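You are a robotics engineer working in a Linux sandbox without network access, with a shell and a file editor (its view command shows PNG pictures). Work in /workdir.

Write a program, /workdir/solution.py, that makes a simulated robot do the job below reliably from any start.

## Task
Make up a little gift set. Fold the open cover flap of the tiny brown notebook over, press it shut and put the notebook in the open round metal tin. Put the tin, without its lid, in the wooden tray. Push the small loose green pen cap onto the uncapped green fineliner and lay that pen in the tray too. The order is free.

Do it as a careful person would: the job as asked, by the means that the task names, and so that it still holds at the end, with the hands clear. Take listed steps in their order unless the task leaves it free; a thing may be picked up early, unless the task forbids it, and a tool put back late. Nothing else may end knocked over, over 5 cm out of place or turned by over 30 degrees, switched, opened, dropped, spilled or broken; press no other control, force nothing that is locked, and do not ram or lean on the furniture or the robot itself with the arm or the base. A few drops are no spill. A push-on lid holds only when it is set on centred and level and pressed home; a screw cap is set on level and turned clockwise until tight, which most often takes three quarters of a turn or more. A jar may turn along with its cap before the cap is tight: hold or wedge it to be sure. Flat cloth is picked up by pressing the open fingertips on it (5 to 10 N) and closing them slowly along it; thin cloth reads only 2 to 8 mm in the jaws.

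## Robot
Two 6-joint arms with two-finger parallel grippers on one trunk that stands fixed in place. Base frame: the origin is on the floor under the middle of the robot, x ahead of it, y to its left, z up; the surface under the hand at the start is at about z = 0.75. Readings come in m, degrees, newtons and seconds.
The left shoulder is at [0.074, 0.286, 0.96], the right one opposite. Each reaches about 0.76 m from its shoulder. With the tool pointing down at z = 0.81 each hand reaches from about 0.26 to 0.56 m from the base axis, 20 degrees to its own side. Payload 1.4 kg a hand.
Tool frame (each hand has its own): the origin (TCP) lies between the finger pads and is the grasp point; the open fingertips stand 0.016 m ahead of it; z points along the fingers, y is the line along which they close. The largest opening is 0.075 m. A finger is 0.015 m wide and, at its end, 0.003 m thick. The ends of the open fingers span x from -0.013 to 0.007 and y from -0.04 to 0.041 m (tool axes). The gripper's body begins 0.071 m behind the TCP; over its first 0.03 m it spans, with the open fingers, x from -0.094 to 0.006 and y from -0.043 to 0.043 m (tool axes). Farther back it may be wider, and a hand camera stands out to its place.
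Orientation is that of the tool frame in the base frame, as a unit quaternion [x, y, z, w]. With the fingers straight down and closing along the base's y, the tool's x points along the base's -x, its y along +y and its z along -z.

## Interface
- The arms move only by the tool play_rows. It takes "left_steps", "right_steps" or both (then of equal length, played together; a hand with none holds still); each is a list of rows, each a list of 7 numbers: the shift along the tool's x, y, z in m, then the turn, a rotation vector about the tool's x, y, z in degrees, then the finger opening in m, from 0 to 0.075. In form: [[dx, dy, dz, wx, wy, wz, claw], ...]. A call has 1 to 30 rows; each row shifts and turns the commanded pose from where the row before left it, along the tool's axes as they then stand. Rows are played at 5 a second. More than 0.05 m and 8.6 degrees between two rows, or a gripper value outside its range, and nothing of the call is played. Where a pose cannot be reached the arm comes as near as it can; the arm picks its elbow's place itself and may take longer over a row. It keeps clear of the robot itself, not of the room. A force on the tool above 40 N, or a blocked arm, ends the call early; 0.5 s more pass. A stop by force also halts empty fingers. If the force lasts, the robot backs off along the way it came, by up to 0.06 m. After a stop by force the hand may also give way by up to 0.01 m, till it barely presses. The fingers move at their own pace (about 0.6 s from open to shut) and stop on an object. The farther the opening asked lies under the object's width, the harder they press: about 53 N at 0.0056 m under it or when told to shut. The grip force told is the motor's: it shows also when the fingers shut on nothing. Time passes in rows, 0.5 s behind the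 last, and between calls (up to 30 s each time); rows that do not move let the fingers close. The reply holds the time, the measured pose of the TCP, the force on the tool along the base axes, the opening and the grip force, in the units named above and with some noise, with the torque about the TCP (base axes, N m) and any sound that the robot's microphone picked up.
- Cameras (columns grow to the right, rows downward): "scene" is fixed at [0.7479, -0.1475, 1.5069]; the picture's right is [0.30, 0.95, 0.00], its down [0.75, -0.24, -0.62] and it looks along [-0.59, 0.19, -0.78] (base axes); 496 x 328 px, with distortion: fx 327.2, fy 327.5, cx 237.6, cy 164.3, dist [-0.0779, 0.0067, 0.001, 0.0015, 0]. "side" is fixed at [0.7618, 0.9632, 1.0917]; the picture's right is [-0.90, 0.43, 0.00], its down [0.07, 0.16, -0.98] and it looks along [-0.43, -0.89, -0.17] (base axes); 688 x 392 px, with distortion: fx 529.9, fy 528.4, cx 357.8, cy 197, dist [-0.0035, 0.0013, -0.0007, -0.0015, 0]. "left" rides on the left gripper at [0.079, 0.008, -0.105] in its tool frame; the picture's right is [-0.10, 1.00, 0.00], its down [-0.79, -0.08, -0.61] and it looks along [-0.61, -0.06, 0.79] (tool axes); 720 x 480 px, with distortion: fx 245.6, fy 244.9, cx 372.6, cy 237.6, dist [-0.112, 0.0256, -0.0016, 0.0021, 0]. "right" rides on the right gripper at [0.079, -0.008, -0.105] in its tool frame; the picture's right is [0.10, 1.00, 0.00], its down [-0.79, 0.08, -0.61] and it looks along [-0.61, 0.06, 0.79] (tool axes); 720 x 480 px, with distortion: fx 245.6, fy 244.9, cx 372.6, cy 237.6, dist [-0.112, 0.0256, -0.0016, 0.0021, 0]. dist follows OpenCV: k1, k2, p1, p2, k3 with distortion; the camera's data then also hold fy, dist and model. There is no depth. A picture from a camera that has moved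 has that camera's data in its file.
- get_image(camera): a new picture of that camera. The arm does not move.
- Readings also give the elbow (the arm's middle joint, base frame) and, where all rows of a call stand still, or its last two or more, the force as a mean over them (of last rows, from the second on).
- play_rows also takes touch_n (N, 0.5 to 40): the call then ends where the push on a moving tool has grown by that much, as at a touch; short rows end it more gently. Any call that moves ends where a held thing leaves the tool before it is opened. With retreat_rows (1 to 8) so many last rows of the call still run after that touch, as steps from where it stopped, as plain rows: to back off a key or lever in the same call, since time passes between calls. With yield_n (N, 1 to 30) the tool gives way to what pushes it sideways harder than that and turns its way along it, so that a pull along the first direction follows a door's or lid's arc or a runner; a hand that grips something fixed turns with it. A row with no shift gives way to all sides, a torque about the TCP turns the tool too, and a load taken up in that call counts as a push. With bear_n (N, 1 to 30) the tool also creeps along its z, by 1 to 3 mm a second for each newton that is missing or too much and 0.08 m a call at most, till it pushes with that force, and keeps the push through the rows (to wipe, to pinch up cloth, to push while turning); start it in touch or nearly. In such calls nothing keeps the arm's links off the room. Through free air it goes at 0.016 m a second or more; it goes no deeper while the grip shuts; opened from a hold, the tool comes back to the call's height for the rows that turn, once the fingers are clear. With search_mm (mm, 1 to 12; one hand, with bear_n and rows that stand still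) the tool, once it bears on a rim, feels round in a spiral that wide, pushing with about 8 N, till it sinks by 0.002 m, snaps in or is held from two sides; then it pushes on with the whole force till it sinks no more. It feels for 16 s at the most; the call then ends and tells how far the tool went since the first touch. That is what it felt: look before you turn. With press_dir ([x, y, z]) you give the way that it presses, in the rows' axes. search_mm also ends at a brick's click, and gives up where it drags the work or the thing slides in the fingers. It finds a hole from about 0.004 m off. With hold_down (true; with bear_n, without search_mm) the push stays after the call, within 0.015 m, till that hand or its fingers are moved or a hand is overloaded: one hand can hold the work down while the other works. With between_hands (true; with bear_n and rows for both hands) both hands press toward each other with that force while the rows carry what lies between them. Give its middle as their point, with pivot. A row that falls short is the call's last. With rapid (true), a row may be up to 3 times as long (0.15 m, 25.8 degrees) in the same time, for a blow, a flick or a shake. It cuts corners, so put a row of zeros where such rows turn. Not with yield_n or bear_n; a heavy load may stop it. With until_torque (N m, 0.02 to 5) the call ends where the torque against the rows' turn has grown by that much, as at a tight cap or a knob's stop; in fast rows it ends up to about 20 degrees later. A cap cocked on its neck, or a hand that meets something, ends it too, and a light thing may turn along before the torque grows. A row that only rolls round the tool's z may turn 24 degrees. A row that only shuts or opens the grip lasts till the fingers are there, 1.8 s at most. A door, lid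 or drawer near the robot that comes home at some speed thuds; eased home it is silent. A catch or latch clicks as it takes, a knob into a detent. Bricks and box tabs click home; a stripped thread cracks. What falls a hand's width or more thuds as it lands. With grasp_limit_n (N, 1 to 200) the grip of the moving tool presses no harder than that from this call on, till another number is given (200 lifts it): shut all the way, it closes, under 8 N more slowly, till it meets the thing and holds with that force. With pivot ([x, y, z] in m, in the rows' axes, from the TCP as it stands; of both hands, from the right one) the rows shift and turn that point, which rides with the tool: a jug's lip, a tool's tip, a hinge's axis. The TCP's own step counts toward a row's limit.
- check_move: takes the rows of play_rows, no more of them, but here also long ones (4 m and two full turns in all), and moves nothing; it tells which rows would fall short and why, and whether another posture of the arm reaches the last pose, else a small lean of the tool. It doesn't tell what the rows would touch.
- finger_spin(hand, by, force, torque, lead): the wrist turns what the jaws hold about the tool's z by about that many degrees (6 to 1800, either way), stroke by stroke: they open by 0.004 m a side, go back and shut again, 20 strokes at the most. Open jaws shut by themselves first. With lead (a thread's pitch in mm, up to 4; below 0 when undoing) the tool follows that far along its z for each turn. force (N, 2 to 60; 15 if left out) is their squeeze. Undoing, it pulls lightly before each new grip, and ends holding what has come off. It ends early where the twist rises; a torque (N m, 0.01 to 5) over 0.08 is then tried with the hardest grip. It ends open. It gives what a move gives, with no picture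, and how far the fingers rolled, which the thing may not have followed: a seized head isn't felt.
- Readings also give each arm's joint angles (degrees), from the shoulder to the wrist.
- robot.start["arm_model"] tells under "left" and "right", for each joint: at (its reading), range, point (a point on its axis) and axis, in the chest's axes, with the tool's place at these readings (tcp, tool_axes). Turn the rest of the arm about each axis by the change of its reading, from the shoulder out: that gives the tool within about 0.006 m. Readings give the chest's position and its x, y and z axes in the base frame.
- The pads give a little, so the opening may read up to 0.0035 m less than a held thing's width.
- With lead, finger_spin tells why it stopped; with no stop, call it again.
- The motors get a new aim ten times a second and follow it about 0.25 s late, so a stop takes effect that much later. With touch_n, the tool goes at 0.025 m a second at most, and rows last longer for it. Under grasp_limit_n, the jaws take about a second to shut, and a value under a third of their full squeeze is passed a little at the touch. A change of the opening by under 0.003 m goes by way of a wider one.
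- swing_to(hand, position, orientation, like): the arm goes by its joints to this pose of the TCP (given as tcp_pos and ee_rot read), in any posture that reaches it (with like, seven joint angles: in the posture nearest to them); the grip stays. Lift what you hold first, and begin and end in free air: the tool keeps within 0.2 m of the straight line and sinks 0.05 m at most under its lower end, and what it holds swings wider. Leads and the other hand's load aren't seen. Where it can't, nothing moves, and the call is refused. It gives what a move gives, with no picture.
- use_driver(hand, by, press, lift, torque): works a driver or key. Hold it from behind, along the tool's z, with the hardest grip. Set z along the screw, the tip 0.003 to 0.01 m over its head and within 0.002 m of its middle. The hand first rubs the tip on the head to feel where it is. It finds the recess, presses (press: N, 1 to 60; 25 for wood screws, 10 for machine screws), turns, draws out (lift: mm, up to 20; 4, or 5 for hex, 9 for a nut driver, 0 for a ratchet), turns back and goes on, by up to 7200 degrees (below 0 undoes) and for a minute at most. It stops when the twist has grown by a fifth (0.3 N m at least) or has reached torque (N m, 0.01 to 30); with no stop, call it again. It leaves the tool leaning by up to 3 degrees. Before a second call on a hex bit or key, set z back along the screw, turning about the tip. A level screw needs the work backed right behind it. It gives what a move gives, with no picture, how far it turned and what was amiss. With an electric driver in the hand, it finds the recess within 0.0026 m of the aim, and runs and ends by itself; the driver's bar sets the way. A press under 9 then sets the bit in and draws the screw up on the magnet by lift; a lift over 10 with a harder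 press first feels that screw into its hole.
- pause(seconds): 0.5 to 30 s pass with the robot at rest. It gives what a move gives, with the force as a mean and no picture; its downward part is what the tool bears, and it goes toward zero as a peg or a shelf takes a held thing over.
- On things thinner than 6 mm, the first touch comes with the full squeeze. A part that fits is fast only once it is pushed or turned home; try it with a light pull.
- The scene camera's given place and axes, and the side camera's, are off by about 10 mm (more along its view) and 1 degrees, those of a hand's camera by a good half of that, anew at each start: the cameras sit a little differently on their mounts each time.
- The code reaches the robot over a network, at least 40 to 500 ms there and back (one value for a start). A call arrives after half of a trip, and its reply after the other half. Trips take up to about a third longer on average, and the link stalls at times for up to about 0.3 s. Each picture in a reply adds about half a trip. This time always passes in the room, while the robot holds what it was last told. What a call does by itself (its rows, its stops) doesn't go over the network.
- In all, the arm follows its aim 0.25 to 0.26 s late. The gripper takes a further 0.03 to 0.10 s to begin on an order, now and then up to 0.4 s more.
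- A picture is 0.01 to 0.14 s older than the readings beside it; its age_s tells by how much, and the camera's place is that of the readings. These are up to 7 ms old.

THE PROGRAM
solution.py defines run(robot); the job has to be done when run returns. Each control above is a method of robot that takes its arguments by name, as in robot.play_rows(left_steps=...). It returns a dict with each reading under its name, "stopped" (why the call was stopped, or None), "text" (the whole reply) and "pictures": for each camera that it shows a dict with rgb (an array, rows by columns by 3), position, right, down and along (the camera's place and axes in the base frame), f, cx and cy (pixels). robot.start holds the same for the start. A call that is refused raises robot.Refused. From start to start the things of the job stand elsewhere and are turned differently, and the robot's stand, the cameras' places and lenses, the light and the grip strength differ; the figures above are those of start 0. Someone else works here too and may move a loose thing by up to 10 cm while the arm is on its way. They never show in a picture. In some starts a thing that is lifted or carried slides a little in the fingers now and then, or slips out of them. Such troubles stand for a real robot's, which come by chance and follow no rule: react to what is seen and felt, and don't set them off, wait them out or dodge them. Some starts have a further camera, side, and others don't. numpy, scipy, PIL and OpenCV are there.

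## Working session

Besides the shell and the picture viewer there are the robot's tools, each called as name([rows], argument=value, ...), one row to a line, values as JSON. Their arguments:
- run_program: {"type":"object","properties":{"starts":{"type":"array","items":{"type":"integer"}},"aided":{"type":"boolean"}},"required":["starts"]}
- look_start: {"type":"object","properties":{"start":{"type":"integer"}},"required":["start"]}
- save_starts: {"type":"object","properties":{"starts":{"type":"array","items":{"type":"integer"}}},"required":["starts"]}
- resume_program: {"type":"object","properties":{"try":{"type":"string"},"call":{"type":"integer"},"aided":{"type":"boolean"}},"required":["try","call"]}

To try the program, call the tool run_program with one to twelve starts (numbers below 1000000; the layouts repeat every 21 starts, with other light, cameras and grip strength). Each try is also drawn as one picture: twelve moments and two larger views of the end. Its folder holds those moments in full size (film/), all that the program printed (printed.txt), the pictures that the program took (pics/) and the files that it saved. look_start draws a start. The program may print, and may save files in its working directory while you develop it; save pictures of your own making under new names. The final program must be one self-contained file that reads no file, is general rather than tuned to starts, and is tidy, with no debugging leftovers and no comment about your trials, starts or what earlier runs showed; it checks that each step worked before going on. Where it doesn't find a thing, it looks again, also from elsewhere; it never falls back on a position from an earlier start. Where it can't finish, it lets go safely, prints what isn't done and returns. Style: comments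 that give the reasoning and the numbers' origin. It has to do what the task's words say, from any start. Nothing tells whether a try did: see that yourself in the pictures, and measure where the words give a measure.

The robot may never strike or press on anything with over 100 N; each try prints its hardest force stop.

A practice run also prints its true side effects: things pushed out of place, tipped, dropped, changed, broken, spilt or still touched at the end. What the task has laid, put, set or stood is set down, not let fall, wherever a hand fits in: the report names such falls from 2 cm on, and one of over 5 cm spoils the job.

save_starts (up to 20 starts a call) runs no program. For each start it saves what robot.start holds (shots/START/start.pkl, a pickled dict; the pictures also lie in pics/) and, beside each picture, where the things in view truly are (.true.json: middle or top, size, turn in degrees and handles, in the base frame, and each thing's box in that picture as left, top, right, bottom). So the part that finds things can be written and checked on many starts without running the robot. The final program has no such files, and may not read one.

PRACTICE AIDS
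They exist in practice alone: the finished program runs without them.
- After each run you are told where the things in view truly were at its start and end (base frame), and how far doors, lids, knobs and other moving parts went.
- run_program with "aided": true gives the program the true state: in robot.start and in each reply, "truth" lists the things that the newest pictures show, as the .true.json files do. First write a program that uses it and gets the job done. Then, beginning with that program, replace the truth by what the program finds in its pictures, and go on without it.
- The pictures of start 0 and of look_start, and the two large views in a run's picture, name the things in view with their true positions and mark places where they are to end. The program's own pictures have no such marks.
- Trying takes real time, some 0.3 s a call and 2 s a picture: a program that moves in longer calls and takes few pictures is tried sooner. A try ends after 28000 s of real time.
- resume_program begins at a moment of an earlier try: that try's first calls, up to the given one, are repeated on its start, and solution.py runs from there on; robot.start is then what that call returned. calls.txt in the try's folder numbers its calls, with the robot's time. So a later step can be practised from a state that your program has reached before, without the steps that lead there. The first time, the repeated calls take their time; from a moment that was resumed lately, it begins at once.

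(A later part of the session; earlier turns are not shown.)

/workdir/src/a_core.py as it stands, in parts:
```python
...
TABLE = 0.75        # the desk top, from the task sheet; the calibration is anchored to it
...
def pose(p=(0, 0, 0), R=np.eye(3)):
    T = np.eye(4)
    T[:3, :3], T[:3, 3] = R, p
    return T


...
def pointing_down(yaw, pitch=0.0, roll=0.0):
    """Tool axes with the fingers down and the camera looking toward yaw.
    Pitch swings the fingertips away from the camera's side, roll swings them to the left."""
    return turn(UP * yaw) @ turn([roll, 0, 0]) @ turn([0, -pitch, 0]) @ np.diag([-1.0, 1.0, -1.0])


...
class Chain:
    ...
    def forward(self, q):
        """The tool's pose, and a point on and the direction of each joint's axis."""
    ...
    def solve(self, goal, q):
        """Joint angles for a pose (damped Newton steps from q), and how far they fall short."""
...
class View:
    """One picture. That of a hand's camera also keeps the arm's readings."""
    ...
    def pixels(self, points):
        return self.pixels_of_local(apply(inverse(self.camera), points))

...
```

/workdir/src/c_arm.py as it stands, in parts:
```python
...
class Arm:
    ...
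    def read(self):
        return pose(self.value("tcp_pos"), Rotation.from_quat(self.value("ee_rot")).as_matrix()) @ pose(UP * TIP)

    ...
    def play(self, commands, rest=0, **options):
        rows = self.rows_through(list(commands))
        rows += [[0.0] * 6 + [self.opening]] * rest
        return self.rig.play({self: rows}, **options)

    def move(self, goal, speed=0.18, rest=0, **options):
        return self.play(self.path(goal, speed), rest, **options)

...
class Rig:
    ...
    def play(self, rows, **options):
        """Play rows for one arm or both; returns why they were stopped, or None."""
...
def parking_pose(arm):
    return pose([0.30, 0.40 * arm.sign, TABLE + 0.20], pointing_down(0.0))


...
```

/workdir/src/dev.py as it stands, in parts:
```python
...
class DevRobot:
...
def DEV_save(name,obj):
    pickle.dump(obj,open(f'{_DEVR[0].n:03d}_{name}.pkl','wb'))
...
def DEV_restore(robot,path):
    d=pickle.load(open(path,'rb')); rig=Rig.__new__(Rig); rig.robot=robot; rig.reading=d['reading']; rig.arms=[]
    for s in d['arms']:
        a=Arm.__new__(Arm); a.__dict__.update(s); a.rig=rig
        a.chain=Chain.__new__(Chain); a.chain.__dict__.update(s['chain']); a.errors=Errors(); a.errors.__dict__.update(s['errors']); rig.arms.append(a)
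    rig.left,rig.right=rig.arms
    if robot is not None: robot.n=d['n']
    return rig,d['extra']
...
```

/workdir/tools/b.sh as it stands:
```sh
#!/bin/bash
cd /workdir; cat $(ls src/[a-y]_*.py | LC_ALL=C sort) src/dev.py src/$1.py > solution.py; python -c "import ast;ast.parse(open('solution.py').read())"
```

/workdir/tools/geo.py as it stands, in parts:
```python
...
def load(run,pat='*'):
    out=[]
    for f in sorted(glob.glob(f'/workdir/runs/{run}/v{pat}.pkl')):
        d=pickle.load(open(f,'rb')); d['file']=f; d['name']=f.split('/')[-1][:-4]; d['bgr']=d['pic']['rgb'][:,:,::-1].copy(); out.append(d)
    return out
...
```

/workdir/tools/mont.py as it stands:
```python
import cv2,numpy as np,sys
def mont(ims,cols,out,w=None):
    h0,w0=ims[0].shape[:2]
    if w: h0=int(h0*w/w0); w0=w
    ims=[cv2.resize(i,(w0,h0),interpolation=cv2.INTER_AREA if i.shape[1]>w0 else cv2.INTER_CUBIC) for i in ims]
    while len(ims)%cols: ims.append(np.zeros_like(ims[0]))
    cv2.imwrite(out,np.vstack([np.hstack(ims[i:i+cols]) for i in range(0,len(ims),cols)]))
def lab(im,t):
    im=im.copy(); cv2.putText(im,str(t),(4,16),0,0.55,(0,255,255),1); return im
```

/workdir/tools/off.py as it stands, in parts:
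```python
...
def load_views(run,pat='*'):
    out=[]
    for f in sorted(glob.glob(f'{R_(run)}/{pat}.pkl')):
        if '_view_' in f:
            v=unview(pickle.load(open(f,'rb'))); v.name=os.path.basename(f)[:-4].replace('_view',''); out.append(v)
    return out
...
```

resume_program(try="006_start7", call=44, aided=true)

```text
start 7: the program ran to its end; ended at 189 s after 116 calls; force stops 0; side effects: none; picture: runs/008_start7/film.png
truly, at the start (base frame, m): tiny notebook cover middle [0.42, -0.113, 0.764], turned to 131.4 degrees (shut 0.0, open 180.0); tiny notebook middle [0.42, -0.084, 0.753], turned -90.0 degrees; round tin middle [0.549, -0.014, 0.764], turned -150.0 degrees; wooden display tray middle [0.561, 0.164, 0.759], turned -85.0 degrees; fineliner pen middle [0.319, 0.13, 0.755], turned -90.0 degrees; eighth tiny notebook leaf middle [0.42, -0.084, 0.756], turned to 0.0 degrees (shut 0.0, open 180.0); pen cap middle [0.391, 0.191, 0.756], turned -45.0 degrees; tiny notebook charm middle [0.451, -0.106, 0.755], turned to 0.0 degrees (shut -70.0, open 70.0); pen cap middle [0.625, -0.206, 0.756], turned -123.0 degrees; pen cap middle [0.628, -0.225, 0.756], turned -134.0 degrees; fineliner pen middle [0.634, -0.247, 0.755], turned 45.0 degrees; pen cap middle [0.633, -0.266, 0.756], turned -150.0 degrees; twelfth tiny sketchbook leaf middle [0.605, -0.337, 0.759], turned to 6.8 degrees (shut 0.0, open 180.0); tiny sketchbook middle [0.605, -0.336, 0.753], turned -89.0 degrees; thirteenth tiny sketchbook leaf middle [0.605, -0.36, 0.769], turned to 111.0 degrees (shut 0.0, open 180.0); art brush middle [0.68, 0.2, 0.755], turned -90.0 degrees
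truly, at the end (base frame, m): tiny notebook cover middle [0.42, -0.113, 0.764], turned to 131.4 degrees (shut 0.0, open 180.0); tiny notebook middle [0.42, -0.084, 0.753], turned -90.0 degrees; round tin middle [0.549, -0.014, 0.764], turned -150.0 degrees; wooden display tray middle [0.561, 0.164, 0.759], turned -85.0 degrees; fineliner pen middle [0.319, 0.13, 0.755], turned -90.0 degrees; pen cap middle [0.391, 0.191, 0.756], turned -45.0 degrees; thirteenth tiny sketchbook leaf middle [0.605, -0.36, 0.769], turned to 111.0 degrees (shut 0.0, open 180.0); tiny sketchbook cover middle [0.605, -0.365, 0.766], turned to 126.2 degrees (shut 0.0, open 180.0); twelfth tiny sketchbook leaf middle [0.605, -0.337, 0.759], turned to 6.8 degrees (shut 0.0, open 180.0); eleventh tiny sketchbook leaf middle [0.604, -0.337, 0.758], turned to 4.7 degrees (shut 0.0, open 180.0); tenth tiny sketchbook leaf middle [0.605, -0.337, 0.757], turned to 3.2 degrees (shut 0.0, open 180.0); ninth tiny sketchbook leaf middle [0.605, -0.337, 0.757], turned to 2.2 degrees (shut 0.0, open 180.0); eighth tiny sketchbook leaf middle [0.604, -0.337, 0.756], turned to 1.2 degrees (shut 0.0, open 180.0); seventh tiny sketchbook leaf middle [0.605, -0.337, 0.755], turned to 0.7 degrees (shut 0.0, open 180.0); sixth tiny sketchbook leaf middle [0.604, -0.336, 0.755], turned to 0.2 degrees (shut 0.0, open 180.0); fifth tiny sketchbook leaf middle [0.604, -0.337, 0.754], turned to -0.0 degrees (shut 0.0, open 180.0)
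truly, parts that move: tiny notebook cover turns from 0 (shut) to 180 (open) degrees: 131.4 at the start, 131.4 to 131.4 on the way, 131.4 at the end; eighth tiny notebook leaf turns from 0 (shut) to 180 (open) degrees: 0 at the start, 0 to 0 on the way, 0 at the end; tiny notebook charm turns from -70 (shut) to 70 (open) degrees: 0 at the start, 0 to 0 on the way, 0 at the end; twelfth tiny sketchbook leaf turns from 0 (shut) to 180 (open) degrees: 6.8 at the start, 6.8 to 6.8 on the way, 6.8 at the end; thirteenth tiny sketchbook leaf turns from 0 (shut) to 180 (open) degrees: 111 at the start, 111 to 111 on the way, 111 at the end; tiny sketchbook cover turns from 0 (shut) to 180 (open) degrees: 126.2 at the start, 126.2 to 126.2 on the way, 126.2 at the end; seventh tiny notebook leaf turns from 0 (shut) to 180 (open) degrees: 0 at the start, 0 to 0 on the way, 0 at the end; sixth tiny notebook leaf turns from 0 (shut) to 180 (open) degrees: 0 at the start, 0 to 0 on the way, 0 at the end
```

```bash
cd /workdir && sed -E 's/ +/ /g; s/\[ /[/g; s/ \]/]/g; s/ w .*//; s/(left|right) p \[[^]]*\]//' runs/008_start7/log.txt | cut -c1-220; tail -5 runs/008_start7/calls.txt | cut -c1-200
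```

```text
[46 63.2] arrive  err [2.6 0.4 7.7] [-0.6 -0.7 0.1] lag [2. -0.6 7.3] F [0.5 0.1 2.5]
[47 64.4] fix  err [-1. 1. -2.6] [0.1 0.2 0.1] lag [1.1 0.4 5.1] F [-3.9 2.2 1.4]
[48 65.6] fix  err [-0.1 0.3 -2.] [0.1 0.3 0.1] lag [1. 0.7 3.1] F [-5.2 3.1 0.2]
[49 66.8] fix  err [-0.2 0.3 -2.9] [0.2 0.2 -0.] lag [0.9 1. 0.2] F [0.8 0. -0.4]
[50 68.0] fix  err [-1.1 0.5 -2.8] [0.3 0.3 -0.] lag [-0.2 1.5 -2.5] F [0.9 -0.2 -1.3]
[51 69.2] fix  err [-0.8 0.2 -2.6] [0.1 0.2 -0.] lag [-1.1 1.7 -5.2] F [2.5 -0.6 -2.]
[52 70.4] fix  err [-1.9 0.6 -2.4] [0.2 0.4 -0.] lag [-3. 2.3 -7.4] F [1.3 0.2 -1.9]
[53 71.6] fix  err [0.1 0.2 0.4] [-0.2 -0. 0.1] lag [-2.9 2.5 -7.2] F [2. -0.5 -2.1]
[54 72.8] fix  err [0.3 0.2 0.4] [-0.2 -0. 0.1] lag [-2.7 2.7 -6.8] F [2. -0.9 -1.7]
[56 74.2] down  err [1.4 -0.7 2.9] [-0. -0.1 -0.] lag [-1.4 1.8 -2.8] F [-2.4 1.5 -0.5]
[57 75.4] down  err [2.1 -1.1 2.5] [-0.1 -0.4 -0.] lag [-0.8 1.5 -1.8] F [2.5 -0.7 -0.2]
[58 76.6] down  err [2.7 -1.3 2.5] [-0.3 -0.6 0.1] lag [-0.2 1.4 -0.4] F [2.7 -1.1 0.6]
[60 78.0] down  err [2.9 -1.5 2.2] [-0.3 -0.6 0.1] lag [-0. 1.2 0.8] F [-0.3 0.2 0.4]
[61 79.2] down  err [3.2 -1.4 1.5] [-0.3 -0.7 -0.] lag [0.3 1.3 1.5] F [2.5 -0.8 0.4]
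[62 80.3] down  err [3.9 -1.6 0.9] [-0.4 -0.8 -0.] lag [1. 1.1 2.4] F [-0.5 0.4 1.4]
[64 81.7] down  err [3.8 -1.6 0.8] [-0.4 -0.8 -0.] lag [0.9 1.1 3.8] F [0.8 -0.1 0.3]
[65 82.9] down  err [4.5 -2.4 0.1] [-0.5 -1. 0.1] lag [1.7 0.3 4.5] F [-1.1 0.8 1.]
[66 84.1] down  err [5.2 -2.7 -0.1] [-0.6 -1.3 0.1] lag [2.4 -0. 5.7] F [-1.3 0.8 1.5]
[68 85.5] down  err [5.6 -2.9 -0.9] [-0.6 -1.4 0.1] lag [2.8 -0.2 6.4] F [-0.6 0.5 1.8]
[69 86.7] down  err [5.6 -3.2 -2.7] [-0.6 -1.3 -0.] lag [2.8 -0.4 6.1] F [-2.6 1.6 1.7]
[70 87.9] down  err [5.4 -3.4 -4.] [-0.6 -1.4 0.1] lag [2.6 -0.6 6.3] F [1.1 0.1 1.6]
[72 89.3] down  err [5.5 -3.2 -5.8] [-0.6 -1.3 0.1] lag [2.7 -0.4 6.] F [-0.9 0.4 1.2]
[73 90.5] down  err [5.5 -3.4 -6.3] [-0.6 -1.3 0.1] lag [2.7 -0.6 7.] F [-1.2 1. 1.6]
[74 91.7] down  err [5.9 -3.5 -7.9] [-0.6 -1.3 0.1] lag [3.1 -0.7 6.8] F [-0.7 0.9 1.9]
[76 93.0] down  err [5.3 -3.5 -9.2] [-0.6 -1.4 -0.] lag [2.6 -0.8 7.] F [0.2 0.3 1.4]
[77 94.2] down  err [5.1 -3.2 -11.1] [-0.5 -1.1 0.1] lag [2.4 -0.5 6.7] F [-3.1 2. 2.5]
[78 95.4] down  err [4.9 -3.1 -11.1] [-0.5 -1.1 0.1] lag [2.2 -0.4 8.2] F [-0.9 0.8 2.7]
[80 96.8] down  err [5. -3.1 -11.1] [-0.5 -1.1 0.1] lag [2.3 -0.4 9.7] F [-0.3 0.4 3.4]
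[81 98.0] down  err [5. -3. -11.2] [-0.5 -1.1 0.1] lag [2.3 -0.3 11.1] F [-0.2 0.3 4.1]
[82 99.2] down  err [5. -3. -11.2] [-0.5 -1.1 0.1] lag [2.3 -0.3 12.6] F [-0.4 0.7 4.3]
[84 100.6] down  err [5.2 -3.1 -11.2] [-0.5 -1.1 0.1] lag [2.5 -0.4 14.1] F [-6. 3.3 4.5]
[85 101.8] up  err [4.9 -3.7 -11.1] [-0.5 -1.2 -0.] lag [2.7 -0.2 9.2] F [-5. 3. 2.3]
[86 103.0] up  err [5. -3.4 -10.8] [-0.5 -1.1 0.1] lag [2.3 -0.7 4.5] F [-4. 2.3 -0.]
[87 104.2] up  err [3.2 -2.7 -10.3] [-0.3 -0.7 -0.2] lag [0.9 0.8 0.2] F [-4.3 2.4 -0.6]
[88 105.4] up  err [1.2 -1.5 -9.4] [-0. -0.3 -0.] lag [-1.2 1.9 -3.7] F [-1.9 1. -2.]
[89 106.6] up  err [0.8 -0.7 -7.8] [0.1 -0. -0.] lag [-2.1 1.9 -7.] F [2.4 -0.8 -1.9]
[90 107.8] up  err [-0.9 0.3 -4.8] [0.2 0.3 -0.] lag [-3.8 2.9 -8.8] F [1.8 -0.8 -2.7]
[91 109.0] up  err [-0.7 0. 0.3] [0.2 0.2 -0.] lag [-3.6 2.6 -8.8] F [1.1 -0.3 -2.]
[92 110.2] up  err [-0.8 -0.8 5.6] [0.2 0.3 -0.] lag [-3.3 2.6 -8.4] F [-1. 0.5 -2.]
[94 112.4] arrive  err [3.1 -1.3 6.7] [-0.3 -0.6 -0.1] lag [3.1 -1. 6.4] F [-1.1 0.5 0.9]
 call 95 play_rows t 113.5 {'stopped': "stopped in row 2 (left hand): the force on the tool changed by as much as was asked; the commanded pose now lies on the row's line, as far along as the tool got", 'stopped in row 2
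[95 113.5] touch  err [-0.4 -0.7 5.7] [0.1 -0. -0.1] lag [0. 0. 0.] F [0.3 -0.9 -0.7]
[96 114.7] after  err [0. 0.3 6.5] [0.1 0.1 0.] lag [-0. 0.2 0.9] F [-2. 0.9 -0.2]
[98 116.9] arrive  err [3.2 -1.5 6.7] [-0.3 -0.6 -0.1] lag [3.2 -1.2 6.4] F [-2.1 0.6 1.9]
 call 99 play_rows t 118.3 {'stopped': "stopped in row 4 (left hand): the force on the tool changed by as much as was asked; the commanded pose now lies on the row's line, as far along as the tool got", 'stopped in row 4
[99 118.3] touch  err [1.9 -1.6 0.7] [-0.3 -0.5 -0.1] lag [0. 0. 0.] F [3. -1.7 -0.1]
[100 119.5] after  err [1.1 -1. 2.5] [-0. -0. -0.1] lag [-0.7 0.6 2.] F [0.9 -0.5 -0.1]
[101 120.7] lifted  lag [-1.9 2. -6.8] F [4.7 -1.9 -2.]
[102 123.4] parked  lag [-0.6 -0.9 -0.1] F [-4.2 -2.3 -3.2]
[104 127.4] arrive  err [6.3 3. 7.6] [0.5 -1.1 -0.4] lag [5.9 4.2 7.8] F [3.3 0.5 0.2]
[105 128.6] fix  err [-0.9 1.1 -0.3] [0.2 -0.1 -0.1] lag [5. 5.1 7.3] F [0.9 0.1 1.7]
[106 129.8] fix  err [-2.1 0.6 -1.7] [0. 0.2 -0.1] lag [3.2 4.7 5.5] F [-7. -2.2 1.2]
[107 131.0] fix  err [-0.6 1.1 -0.3] [0. 0.1 0.3] lag [2.9 5. 5.2] F [-7.2 -2.1 0.8]
[108 132.2] fix  err [0.2 0.9 0.1] [0. 0.1 0.2] lag [3.1 5.9 5.3] F [-3.7 -0.9 0.6]
[109 133.4] fix  err [1.4 0.4 -0.2] [-0.2 -0.1 0.2] lag [4.6 6.3 5.1] F [1.7 0.3 0.3]
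[110 134.6] fix  err [-1.3 -0.6 -1.7] [-0.3 0.2 -0.] lag [3.4 5.3 3.3] F [3. 1.3 -0.3]
[111 135.8] fix  err [-1.7 -1.7 -3.4] [-0.2 0.2 -0.] lag [1.7 3.6 -0.1] F [5.3 2. -1.6]
[112 137.0] fix  err [-2.8 -1.6 -2.] [-0.2 0.6 -0.] lag [-1.1 2. -2.] F [-2.2 -0.2 -1.3]
[114 138.4] down  err [-2.5 -1.3 -1.8] [-0.2 0.6 -0.] lag [-0.8 2.2 -0.3] F [-3.3 -0.7 -0.7]
[115 139.6] down  err [-1.5 -1.3 -2.] [-0.1 0.4 -0.] lag [0.2 2.3 1.] F [-1.9 -0.6 0.1]
[116 140.8] down  err [-1. -1.1 -2.2] [-0.1 0.2 -0.] lag [0.7 2.5 2.3] F [-2.5 -0.3 0.2]
[118 142.1] down  err [0.4 -0.7 -2.6] [0. 0. -0.] lag [2.2 3. 3.4] F [-1.9 -0.2 0.8]
[119 143.3] down  err [1. -0.6 -2.7] [0. -0.2 -0.] lag [2.7 3.1 4.8] F [-2.8 -0.5 1.1]
[120 144.6] down  err [2.7 -1.1 -3.1] [0.1 -0.5 -0.2] lag [4.2 3.5 6.] F [0.6 0.2 0.7]
[122 145.9] down  err [2.7 -0.2 -3.5] [0.1 -0.5 -0.] lag [4.5 3.5 7.1] F [-2.3 -0.7 1.4]
[123 147.1] down  err [3.6 -0.7 -4.] [0.3 -0.6 -0.2] lag [5.1 3.9 8.1] F [-0.9 -0.1 1.7]
[124 148.3] down  err [4. -0.6 -4.4] [0.3 -0.8 -0.2] lag [5.5 4. 9.2] F [-1. 0. 1.6]
[126 149.7] down  err [3.7 -0.6 -7.2] [0.3 -0.6 -0.2] lag [5.3 4. 7.9] F [-2. -0.5 1.8]
[127 150.9] down  err [4.4 -0.5 -8.8] [0.3 -0.6 -0.2] lag [6. 4.1 7.8] F [-1.7 0.1 1.9]
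[128 152.1] down  err [4.3 -0.5 -9.6] [0.3 -0.8 -0.2] lag [5.9 4.1 8.5] F [0.4 0.4 2.6]
[130 153.4] down  err [4.2 0.2 -9.6] [0.3 -0.8 -0.1] lag [6. 4. 10.] F [-0.2 0.1 3.]
[131 154.7] down  err [4.3 -0.5 -9.7] [0.3 -0.8 -0.2] lag [5.9 4.2 11.4] F [-0.9 -0.2 3.9]
[132 155.8] down  err [4.2 0.3 -9.8] [0.3 -0.8 -0.] lag [6. 4.1 12.8] F [-3.2 -0.7 4.3]
[134 157.2] down  err [4.1 0.3 -9.9] [0.3 -0.8 -0.] lag [6. 4.1 14.2] F [-3.8 -0.8 4.8]
[135 158.4] down  err [4.3 -0.3 -10.] [0.3 -0.8 -0.2] lag [5.9 4.3 15.6] F [-3.7 -1.2 5.4]
[136 159.6] down  err [4.4 -0.3 -10.1] [0.3 -0.8 -0.2] lag [6. 4.3 17.] F [-3.6 -0.8 5.7]
[138 161.0] down  err [4.4 -0.4 -10.1] [0.3 -0.8 -0.2] lag [6. 4.2 18.5] F [-4. -1.3 6.5]
[139 162.2] down  err [4.2 0.5 -10.2] [0.3 -0.8 -0.] lag [6. 4.2 19.9] F [-3.7 -0.9 7.2]
[140 163.4] down  err [4.2 0.5 -10.3] [0.4 -0.8 -0.] lag [6. 4.3 21.3] F [-4.3 -1.2 7.6]
[142 164.8] down  err [4.1 0.5 -10.4] [0.4 -0.8 -0.] lag [6. 4.3 22.7] F [-4.4 -1. 7.9]
[143 166.0] up  err [4.1 0.6 -10.1] [0.4 -0.6 -0.] lag [6. 4.4 18.] F [-4. -1.2 5.7]
[144 167.2] up  err [4.3 0.1 -9.7] [0.4 -0.8 -0.2] lag [5.8 4.8 13.4] F [-1.2 -0.3 3.3]
[145 168.4] up  err [4.2 -0. -9.5] [0.4 -0.6 -0.2] lag [5.8 4.7 8.6] F [-0.4 -0.1 1.6]
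[146 169.6] up  err [3.2 0.1 -8.9] [0.2 -0.5 -0.] lag [5. 3.8 4.2] F [-1. -0.2 -0.1]
[147 170.8] up  err [0.9 -1.3 -8.3] [0. 0. -0.1] lag [2.4 3.3 -0.3] F [0.5 0.4 -1.4]
[148 172.0] up  err [-2.1 -2.1 -6.9] [-0.1 0.7 -0.1] lag [-0.7 2.3 -4.] F [1.3 0.7 -2.6]
[149 173.2] up  err [-2.7 -1.5 -2.9] [-0.1 0.8 -0.] lag [-1.1 2. -4.9] F [2.2 0.6 -2.7]
[150 174.4] up  err [-1.9 -2.2 2.3] [-0.1 0.8 -0.1] lag [-0.6 2.2 -4.7] F [0.5 0.4 -2.8]
[152 176.7] arrive  err [7. 2.4 8.4] [0.4 -1. -0.2] lag [6.5 3.6 8.6] F [-0.2 -0.1 1.9]
 call 153 play_rows t 178.0 {'stopped': "stopped in row 4 (right hand): the force on the tool changed by as much as was asked; the commanded pose now lies on the row's line, as far along as the tool got", 'stopped in row
[153 178.0] touch  err [6.3 2.4 4.1] [0.4 -0.9 -0.2] lag [0. 0. 0.] F [-0.9 -0.5 0.2]
[154 179.2] after  err [6.4 2.4 4.1] [0.4 -0.9 -0.2] lag [0.1 0. 0.] F [-0.7 -0.4 -0.2]
[156 181.4] arrive  err [4. 1.9 8.6] [0.4 -1.2 -0.2] lag [3.9 2.1 8.8] F [1.3 0.4 1.6]
 call 157 play_rows t 184.2 {'stopped': "stopped in row 11 (right hand): the force on the tool changed by as much as was asked; the commanded pose now lies on the row's line, as far along as the tool got", 'stopped in ro
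[157 184.2] touch  err [3.7 2.1 -8.8] [0.4 -0.9 -0.1] lag [0. 0. 0.] F [-0.5 0.5 -0.2]
[158 185.4] after  err [3.7 2.1 -8.9] [0.4 -0.9 -0.1] lag [0. 0. -0.1] F [-1.1 -0.5 0.2]
[159 186.6] lifted  lag [-4.4 -2.1 -8.9] F [0.3 0.2 -2.7]
[160 189.0] parked  lag [1.7 -1. -2.3] F [3.2 -0.6 1.1]
156 181.4 s play_rows
157 184.2 s play_rows
158 185.4 s play_rows
159 186.6 s play_rows
160 189.0 s play_rows
```

```bash
cd /workdir && cat > src/e5.py <<'E'
def run(robot):
    robot=DevRobot(robot); rig,P=DEV_restore(robot,'/workdir/runs/006_start7/ck_calib.pkl')
    D=[]
    for a,xy in ((rig.left,(0.40,0.12)),(rig.right,(0.42,-0.15))):
        a.opening=0.02
        g=pose([*xy,TABLE+0.08],pointing_down(0))
        a.move(g); q0=a.chain.solve(a.command,a.q)[0]
        def go(qs,tag,rest=0):
            a.play([a.chain.forward(q)[0] for q in qs],rest=rest)
            D.append((a.side,tag,np.degrees(a.chain.solve(a.command,q0)[0]-q0),np.degrees(a.chain.solve(a.read,q0)[0]-q0),np.degrees(a.q-q0),a.force,robot.t,a.read[:3,3]-a.command[:3,3]))
        A=np.radians([0.6,1.8,1.5,1.5,1.2,1.2])
        for s in np.r_[np.linspace(0,1,6),np.linspace(1,-1,15),np.linspace(-1,1,15)]:
            go([q0+s*A],'ramp')
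        for i in range(5): go([],'rest',3)
        rng=np.random.default_rng(0)
        B=np.radians([0.35,1.2,1.0,0.8,0.6,0.6])
        for hold in (1,2):
          for i in range(6):
            q=q0+np.radians(rng.uniform(-1,1,6))
            go([q+B*s*(-1)**k*(1.6 if hold==1 else 1.1) for k,s in enumerate(np.linspace(1,0.3,8)) for _ in range(hold)]+[q],f'dither{hold}')
        a.move(parking_pose(a))
    DEV_save('D',D)
E
tools/b.sh e5
```

```text
(no output)
```

resume_program(try="006_start7", call=44)

```text
start 7: the program crashed; ended at 97 s after 43 calls; force stops 0; side effects: none; picture: runs/009_start7/film.png
truly, at the start (base frame, m): tiny notebook cover middle [0.42, -0.113, 0.764], turned to 131.4 degrees (shut 0.0, open 180.0); tiny notebook middle [0.42, -0.084, 0.753], turned -90.0 degrees; round tin middle [0.549, -0.014, 0.764], turned -150.0 degrees; wooden display tray middle [0.561, 0.164, 0.759], turned -85.0 degrees; fineliner pen middle [0.319, 0.13, 0.755], turned -90.0 degrees; eighth tiny notebook leaf middle [0.42, -0.084, 0.756], turned to 0.0 degrees (shut 0.0, open 180.0); pen cap middle [0.391, 0.191, 0.756], turned -45.0 degrees; tiny notebook charm middle [0.451, -0.106, 0.755], turned to 0.0 degrees (shut -70.0, open 70.0); pen cap middle [0.625, -0.206, 0.756], turned -123.0 degrees; pen cap middle [0.628, -0.225, 0.756], turned -134.0 degrees; fineliner pen middle [0.634, -0.247, 0.755], turned 45.0 degrees; pen cap middle [0.633, -0.266, 0.756], turned -150.0 degrees; twelfth tiny sketchbook leaf middle [0.605, -0.337, 0.759], turned to 6.8 degrees (shut 0.0, open 180.0); tiny sketchbook middle [0.605, -0.336, 0.753], turned -89.0 degrees; thirteenth tiny sketchbook leaf middle [0.605, -0.36, 0.769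], turned to 111.0 degrees (shut 0.0, open 180.0); art brush middle [0.68, 0.2, 0.755], turned -90.0 degrees
truly, at the end (base frame, m): tiny notebook cover middle [0.42, -0.113, 0.764], turned to 131.4 degrees (shut 0.0, open 180.0); tiny notebook middle [0.42, -0.084, 0.753], turned -90.0 degrees; round tin middle [0.549, -0.014, 0.764], turned -150.0 degrees; wooden display tray middle [0.561, 0.164, 0.759], turned -85.0 degrees; fineliner pen middle [0.319, 0.13, 0.755], turned -90.0 degrees; pen cap middle [0.391, 0.191, 0.756], turned -45.0 degrees; eighth tiny notebook leaf middle [0.42, -0.084, 0.756], turned to 0.0 degrees (shut 0.0, open 180.0); tiny notebook charm middle [0.451, -0.106, 0.755], turned to 0.0 degrees (shut -70.0, open 70.0); art brush middle [0.68, 0.2, 0.755], turned -90.0 degrees; paint dish middle [0.715, 0.05, 0.757], turned -90.0 degrees; paint dish middle [0.727, 0.112, 0.757], turned -90.0 degrees; thirteenth tiny sketchbook leaf middle [0.605, -0.36, 0.769], turned to 111.0 degrees (shut 0.0, open 180.0); tiny sketchbook cover middle [0.605, -0.365, 0.766], turned to 126.2 degrees (shut 0.0, open 180.0); twelfth tiny sketchbook leaf middle [0.605, -0.337, 0.759], turned to 6.8 degrees (shut 0.0, open 180.0); eleventh tiny sketchbook leaf middle [0.604, -0.337, 0.758], turned to 4.7 degrees (shut 0.0, open 180.0); paint dish middle [0.739, 0.174, 0.757], turned -90.0 degrees
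truly, parts that move: tiny notebook cover turns from 0 (shut) to 180 (open) degrees: 131.4 at the start, 131.4 to 131.4 on the way, 131.4 at the end; eighth tiny notebook leaf turns from 0 (shut) to 180 (open) degrees: 0 at the start, 0 to 0 on the way, 0 at the end; tiny notebook charm turns from -70 (shut) to 70 (open) degrees: 0 at the start, 0 to 0 on the way, 0 at the end; twelfth tiny sketchbook leaf turns from 0 (shut) to 180 (open) degrees: 6.8 at the start, 6.8 to 6.8 on the way, 6.8 at the end; thirteenth tiny sketchbook leaf turns from 0 (shut) to 180 (open) degrees: 111 at the start, 111 to 111 on the way, 111 at the end; tiny sketchbook cover turns from 0 (shut) to 180 (open) degrees: 126.2 at the start, 126.2 to 126.2 on the way, 126.2 at the end; eleventh tiny sketchbook leaf turns from 0 (shut) to 180 (open) degrees: 4.7 at the start, 4.7 to 4.7 on the way, 4.7 at the end
Traceback (most recent call last):
  File "solution.py", line 822, in run
    go([q+B*s*(-1)**k*(1.6 if hold==1 else 1.1) for k,s in enumerate(np.linspace(1,0.3,8)) for _ in range(hold)]+[q],f'dither{hold}')
    ~~^^^^^^^^^^^^^^^^^^^^^^^^^^^^^^^^^^^^^^^^^^^^^^^^^^^^^^^^^^^^^^^^^^^^^^^^^^^^^^^^^^^^^^^^^^^^^^^^^^^^^^^^^^^^^^^^^^^^^^^^^^^^^^^
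  File "solution.py", line 811, in go
    a.play([a.chain.forward(q)[0] for q in qs],rest=rest)
    ~~~~~~^^^^^^^^^^^^^^^^^^^^^^^^^^^^^^^^^^^^^^^^^^^^^^^
  File "solution.py", line 688, in play
    return self.rig.play({self: rows}, **options)
           ~~~~~~~~~~~~~^^^^^^^^^^^^^^^^^^^^^^^^^
  File "solution.py", line 711, in play
    self.reading = self.robot.play_rows(**steps, **options)
                   ~~~~~~~~~~~~~~~~~~~~^^^^^^^^^^^^^^^^^^^^
  File "solution.py", line 761, in call
    r=getattr(s.robot,f)(**kw); s.n+=1; s.t=r.get('t',s.t)
Refused: row 2 steps farther than a row can; nothing moved
```

```bash
cd /workdir && python - <<'E'
import pickle,glob,numpy as np,cv2
np.set_printoptions(precision=2,suppress=True,linewidth=200)
D=pickle.load(open(sorted(glob.glob('runs/*/*_D.pkl'))[-1],'rb'))
im=np.full((1000,1500,3),255,np.uint8)
for k,side in enumerate(('left','right')):
    d=[x for x in D if x[0]==side]
    for j in range(6):
        for idx,col in ((2,(0,0,0)),(3,(0,0,255)),(4,(255,0,0))):
            p=np.array([(k*750+10+i*13.5,83+j*166-x[idx][j]*75/[0.8,1.8,1.5,1.5,1.2,1.2][j]) for i,x in enumerate(d)]).astype(np.int32)
            cv2.polylines(im,[p],False,col,1,cv2.LINE_AA)
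    for x in d:
        if x[1]!='ramp': print(x[0],x[1],x[3]-x[2],x[7]*1000,x[5])
cv2.imwrite('v/a.png',im)
E
```

```text
Traceback (most recent call last):
  File "<stdin>", line 3, in <module>
IndexError: list index out of range
```

View /workdir/v/a.png

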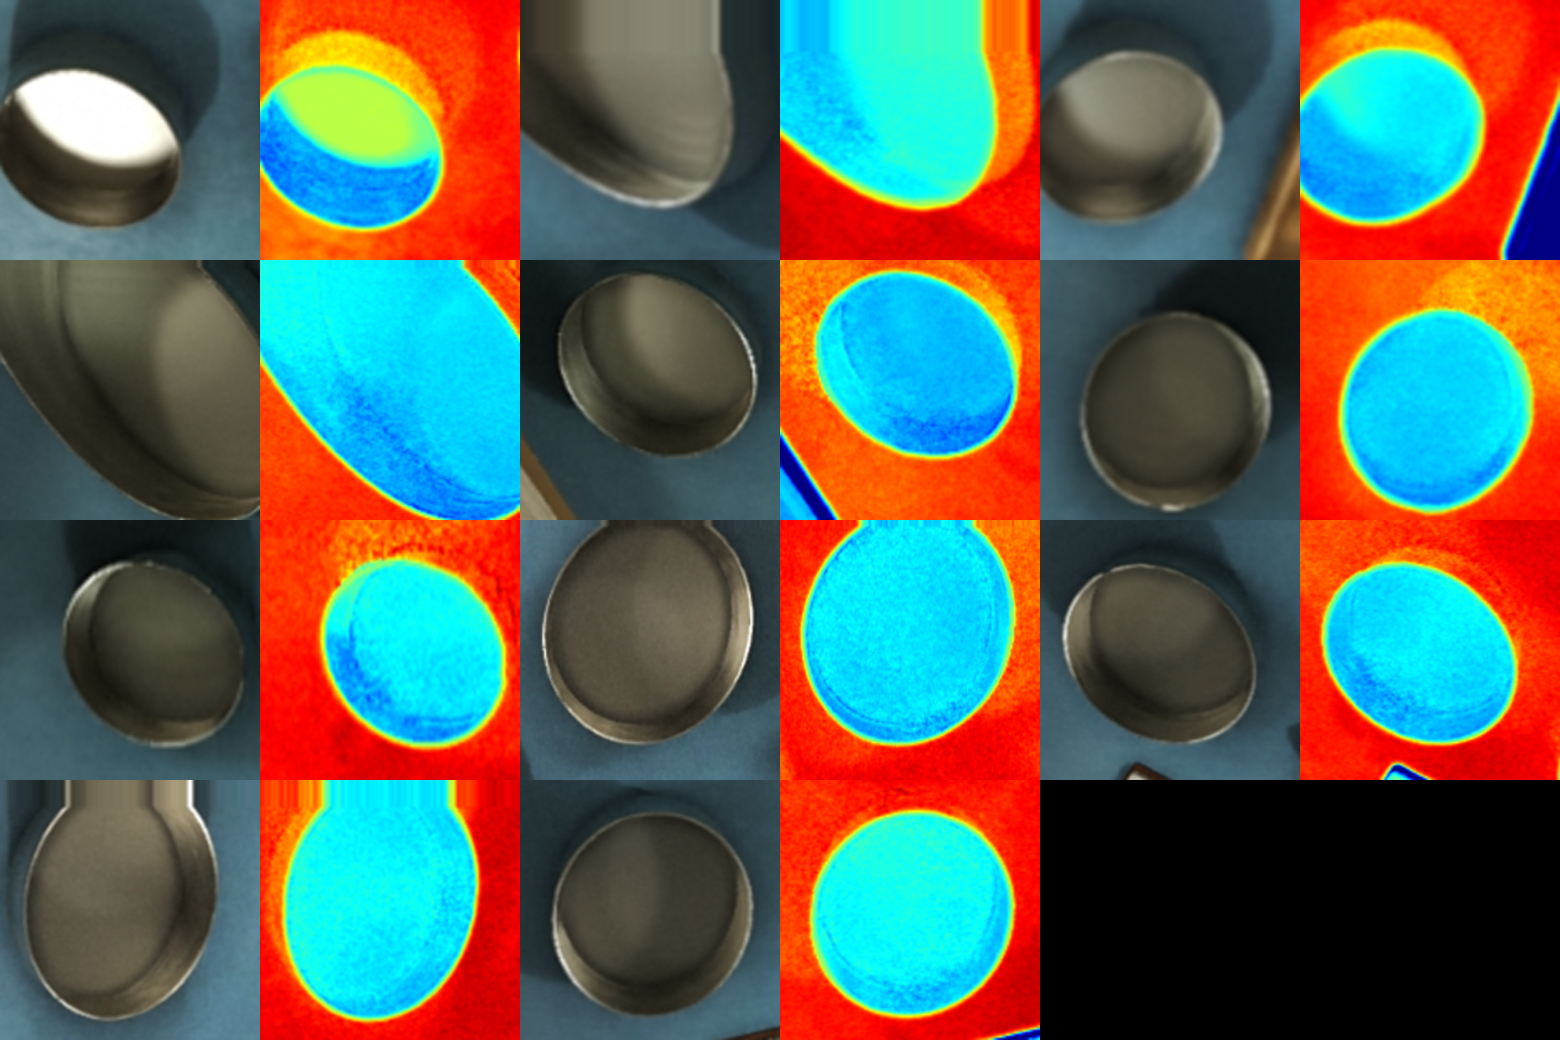

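```bash
cd /workdir && sed -i 's/B=np.radians(\[0.35,1.2,1.0,0.8,0.6,0.6\])/B=np.radians([0.35,1.0,-0.8,0.6,0.5,0.5])/; s/(1.6 if hold==1 else 1.1)/(1.4 if hold==1 else 1.1)/' src/e5.py && tools/b.sh e5; cat > /tmp/p5.py <<'E'
import pickle,glob,numpy as np,cv2
np.set_printoptions(precision=2,suppress=True,linewidth=200)
D=pickle.load(open(sorted(glob.glob('runs/*/*_D.pkl'))[-1],'rb'))
im=np.full((1000,1500,3),255,np.uint8)
for k,side in enumerate(('left','right')):
    d=[x for x in D if x[0]==side]
    for j in range(6):
        for idx,col in ((2,(0,0,0)),(3,(0,0,255)),(4,(255,0,0))):
            p=np.array([(k*750+10+i*13.5,83+j*166-x[idx][j]*75/[0.8,1.8,1.5,1.5,1.2,1.2][j]) for i,x in enumerate(d)]).astype(np.int32)
            cv2.polylines(im,[p],False,col,1,cv2.LINE_AA)
    for x in d:
        if x[1]!='ramp': print(x[0],x[1],x[3]-x[2],x[7]*1000,x[5])
cv2.imwrite('v/a.png',im)
E
```

```text
(no output)
```

resume_program(try="006_start7", call=44, aided=true)

```text
start 7: the program ran to its end; ended at 216 s after 110 calls; force stops 0; side effects: none; picture: runs/010_start7/film.png
truly, at the start (base frame, m): tiny notebook cover middle [0.42, -0.113, 0.764], turned to 131.4 degrees (shut 0.0, open 180.0); tiny notebook middle [0.42, -0.084, 0.753], turned -90.0 degrees; round tin middle [0.549, -0.014, 0.764], turned -150.0 degrees; wooden display tray middle [0.561, 0.164, 0.759], turned -85.0 degrees; fineliner pen middle [0.319, 0.13, 0.755], turned -90.0 degrees; eighth tiny notebook leaf middle [0.42, -0.084, 0.756], turned to 0.0 degrees (shut 0.0, open 180.0); pen cap middle [0.391, 0.191, 0.756], turned -45.0 degrees; tiny notebook charm middle [0.451, -0.106, 0.755], turned to 0.0 degrees (shut -70.0, open 70.0); pen cap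 middle [0.625, -0.206, 0.756], turned -123.0 degrees; pen cap middle [0.628, -0.225, 0.756], turned -134.0 degrees; fineliner pen middle [0.634, -0.247, 0.755], turned 45.0 degrees; pen cap middle [0.633, -0.266, 0.756], turned -150.0 degrees; twelfth tiny sketchbook leaf middle [0.605, -0.337, 0.759], turned to 6.8 degrees (shut 0.0, open 180.0); tiny sketchbook middle [0.605, -0.336, 0.753], turned -89.0 degrees; thirteenth tiny sketchbook leaf middle [0.605, -0.36, 0.769], turned to 111.0 degrees (shut 0.0, open 180.0); art brush middle [0.68, 0.2, 0.755], turned -90.0 degrees
truly, at the end (base frame, m): tiny notebook cover middle [0.42, -0.113, 0.764], turned to 131.4 degrees (shut 0.0, open 180.0); tiny notebook middle [0.42, -0.084, 0.753], turned -90.0 degrees; round tin middle [0.549, -0.014, 0.764], turned -150.0 degrees; wooden display tray middle [0.561, 0.164, 0.759], turned -85.0 degrees; fineliner pen middle [0.319, 0.13, 0.755], turned -90.0 degrees; pen cap middle [0.391, 0.191, 0.756], turned -45.0 degrees; thirteenth tiny sketchbook leaf middle [0.605, -0.36, 0.769], turned to 111.0 degrees (shut 0.0, open 180.0); tiny sketchbook cover middle [0.605, -0.365, 0.766], turned to 126.2 degrees (shut 0.0, open 180.0); twelfth tiny sketchbook leaf middle [0.605, -0.337, 0.759], turned to 6.8 degrees (shut 0.0, open 180.0); eleventh tiny sketchbook leaf middle [0.604, -0.337, 0.758], turned to 4.7 degrees (shut 0.0, open 180.0); tiny sketchbook middle [0.605, -0.336, 0.753], turned -89.0 degrees; tiny notebook charm middle [0.451, -0.106, 0.755], turned to 0.0 degrees (shut -70.0, open 70.0); cobalt gel pen middle [0.629, -0.407, 0.757], turned 151.0 degrees; eighth tiny notebook leaf middle [0.42, -0.084, 0.756], turned to 0.0 degrees (shut 0.0, open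 180.0); gel pen middle [0.632, -0.445, 0.757], turned 138.0 degrees; pen cap middle [0.633, -0.266, 0.756], turned -150.0 degrees
truly, parts that move: tiny notebook cover turns from 0 (shut) to 180 (open) degrees: 131.4 at the start, 131.4 to 131.4 on the way, 131.4 at the end; eighth tiny notebook leaf turns from 0 (shut) to 180 (open) degrees: 0 at the start, 0 to 0 on the way, 0 at the end; tiny notebook charm turns from -70 (shut) to 70 (open) degrees: 0 at the start, 0 to 0 on the way, 0 at the end; twelfth tiny sketchbook leaf turns from 0 (shut) to 180 (open) degrees: 6.8 at the start, 6.8 to 6.8 on the way, 6.8 at the end; thirteenth tiny sketchbook leaf turns from 0 (shut) to 180 (open) degrees: 111 at the start, 111 to 111 on the way, 111 at the end; tiny sketchbook cover turns from 0 (shut) to 180 (open) degrees: 126.2 at the start, 126.2 to 126.2 on the way, 126.2 at the end; eleventh tiny sketchbook leaf turns from 0 (shut) to 180 (open) degrees: 4.7 at the start, 4.7 to 4.7 on the way, 4.7 at the end
```

```bash
cd /workdir && python /tmp/p5.py
```

```text
left rest [-0.36 -0.85 -0.07 -0.14 -0.41 -0.24] [ 3.22 -0.34  4.94] [0.16 0.68 1.37]
left rest [-0.35 -0.86 -0.03 -0.17 -0.42 -0.23] [ 3.12 -0.34  4.84] [-0.01  0.6   1.48]
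left rest [-0.34 -0.87  0.02 -0.2  -0.42 -0.23] [ 3.02 -0.34  4.74] [0.16 0.65 0.89]
left rest [-0.34 -0.87  0.02 -0.2  -0.42 -0.23] [ 3.02 -0.34  4.74] [-0.23  0.21  1.37]
left rest [-0.3  -0.73 -0.16 -0.02 -0.36 -0.29] [ 2.89 -0.31  4.65] [0.09 0.73 1.46]
left dither1 [-0.14  0.2   0.3  -0.26 -0.1  -0.18] [-0.66  1.04 -2.38] [ 4.  -2.   0.2]
left dither1 [-0.05  0.02  0.01  0.27  0.09 -0.  ] [-0.94  1.09  0.18] [-6.2  2.3 -0.2]
left dither1 [-0.16  0.24 -0.1   0.36 -0.01 -0.02] [-0.95  1.5  -0.74] [-1.1  0.8 -0.6]
left dither1 [-0.03 -0.05  0.16 -0.07  0.07 -0.09] [-0.33  0.63 -0.28] [ 2.2 -0.3 -0.2]
left dither1 [-0.22  0.05  0.22  0.    0.03 -0.08] [-0.65  1.95 -0.94] [ 2.7 -1.6  0.3]
left dither1 [-0.17 -0.    0.13  0.03 -0.05 -0.06] [-0.34  1.22 -0.34] [-1.5  0.9  0.2]
left dither2 [-0.26  0.06 -0.17  0.09 -0.24 -0.45] [0.84 0.88 0.35] [ 2.1 -1.3  1. ]
left dither2 [-0.15  0.13 -0.23  0.5  -0.07  0.05] [-0.72  1.04  0.51] [-0.2  0.2 -0.8]
left dither2 [-0.09 -0.05  0.31 -0.14  0.04 -0.05] [-0.72  1.07 -0.77] [ 1.2 -0.2  0.6]
left dither2 [-0.09 -0.27  0.24 -0.04 -0.08  0.04] [-0.39  0.48  0.88] [-0.6 -0.6 -0.4]
left dither2 [-0.06 -0.12  0.05  0.17  0.    0.  ] [-0.51  0.66  0.73] [-2.5  1.1 -0.8]
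left dither2 [-0.11 -0.02 -0.16 -0.   -0.02 -0.12] [1.2  0.28 0.63] [ 2.1 -1.9  1.3]
right rest [-0.35 -0.45 -0.15  0.05 -0.43 -0.35] [ 2.18 -0.36  3.42] [-2.17 -1.12  0.89]
right rest [-0.34 -0.44 -0.17  0.05 -0.44 -0.33] [ 2.18 -0.26  3.42] [-2.38 -1.43  0.72]
right rest [-0.34 -0.44 -0.17  0.05 -0.44 -0.33] [ 2.18 -0.26  3.42] [-2.13 -1.43  0.9 ]
right rest [-0.34 -0.44 -0.16  0.03 -0.44 -0.33] [ 2.18 -0.26  3.32] [-2.3  -1.37  0.62]
right rest [-0.34 -0.44 -0.16  0.03 -0.44 -0.33] [ 2.18 -0.26  3.32] [-2.08 -1.37  0.7 ]
right dither1 [-0.19  0.13  0.34 -0.09 -0.09 -0.23] [-1.24 -1.84 -2.12] [-1.1 -0.7 -0.5]
right dither1 [-0.13 -0.33  0.83 -0.32 -0.08 -0.14] [-2.18 -1.71 -0.91] [-0.3  0.5 -0.2]
right dither1 [-0.19  0.24  0.34 -0.15 -0.06 -0.08] [-1.21 -1.78 -2.88] [3.5 1.5 0.3]
right dither1 [ 0.01 -0.02  0.    0.04  0.24 -0.06] [ 0.08 -0.71  0.06] [-1.3  0.   0.4]
right dither1 [-0.11  0.08  0.26 -0.25  0.1  -0.03] [-0.09 -1.19 -1.57] [-2.   0.1  1.1]
right dither1 [-0.07  0.01  0.38 -0.08 -0.06 -0.06] [-1.57 -1.03 -1.45] [1.  1.  0.1]
right dither2 [-0.07  0.12  0.33 -0.12  0.01 -0.05] [-1.37 -1.16 -1.96] [-0.2 -0.5 -0.7]
right dither2 [-0.13  0.15 -0.29  0.07 -0.09 -0.13] [ 1.22 -0.23  0.11] [ 1.   1.3 -0.4]
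right dither2 [-0.05  0.24  0.08 -0.02 -0.11 -0.07] [-0.89 -0.39 -1.77] [ 4.3  1.9 -0.7]
right dither2 [-0.19 -0.23  0.08  0.08 -0.07 -0.13] [ 0.16 -1.17  1.25] [-0.2  0.7  0. ]
right dither2 [-0.19  0.11  0.03  0.14 -0.06 -0.08] [-0.49 -1.45 -0.76] [ 1.3  1.4 -1.1]
right dither2 [-0.06 -0.03 -0.15  0.18 -0.16 -0.09] [0.1  0.04 0.84] [-2.6  0.1  0.3]
```

View /workdir/v/a.png

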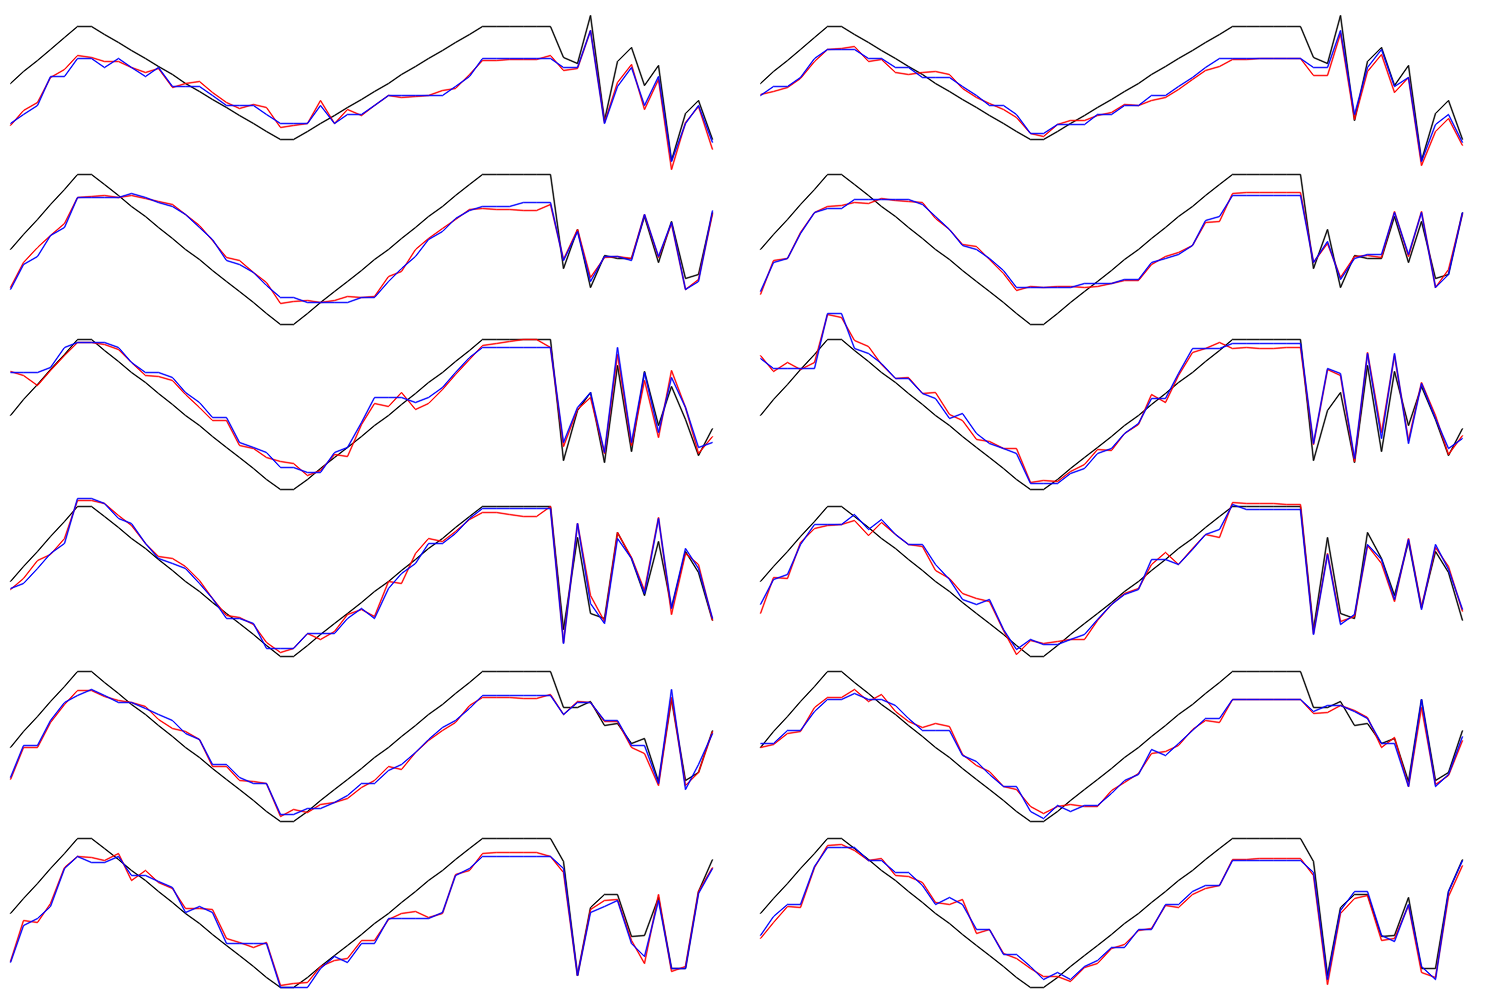

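```bash
cd /workdir && python - <<'E'
exec(open('/workdir/tools/off.py').read())
S=pickle.load(open('shots/0/start.pkl','rb'))
ims=[]
for cam in ('side','scene'):
    v=View(S['pictures'][cam]); p=v.pixels(np.array(S['left_tcp_pos'])+[0,0,0.06]); h=90 if cam=='side' else 80
    ims.append(cv2.resize((255*(cv2.getRectSubPix(v.rgb[:,:,::-1].copy(),(2*h,2*h),tuple(p))/255)**0.6).astype(np.uint8),(500,500),interpolation=cv2.INTER_CUBIC))
v=load_views('008_start7')[0]
ims.append(cv2.resize((255*(v.rgb[100:480,180:560,::-1]/255)**0.6).astype(np.uint8),(500,500)))
mont(ims,3,'v/a.png')
E
```

```text
(no output)
```

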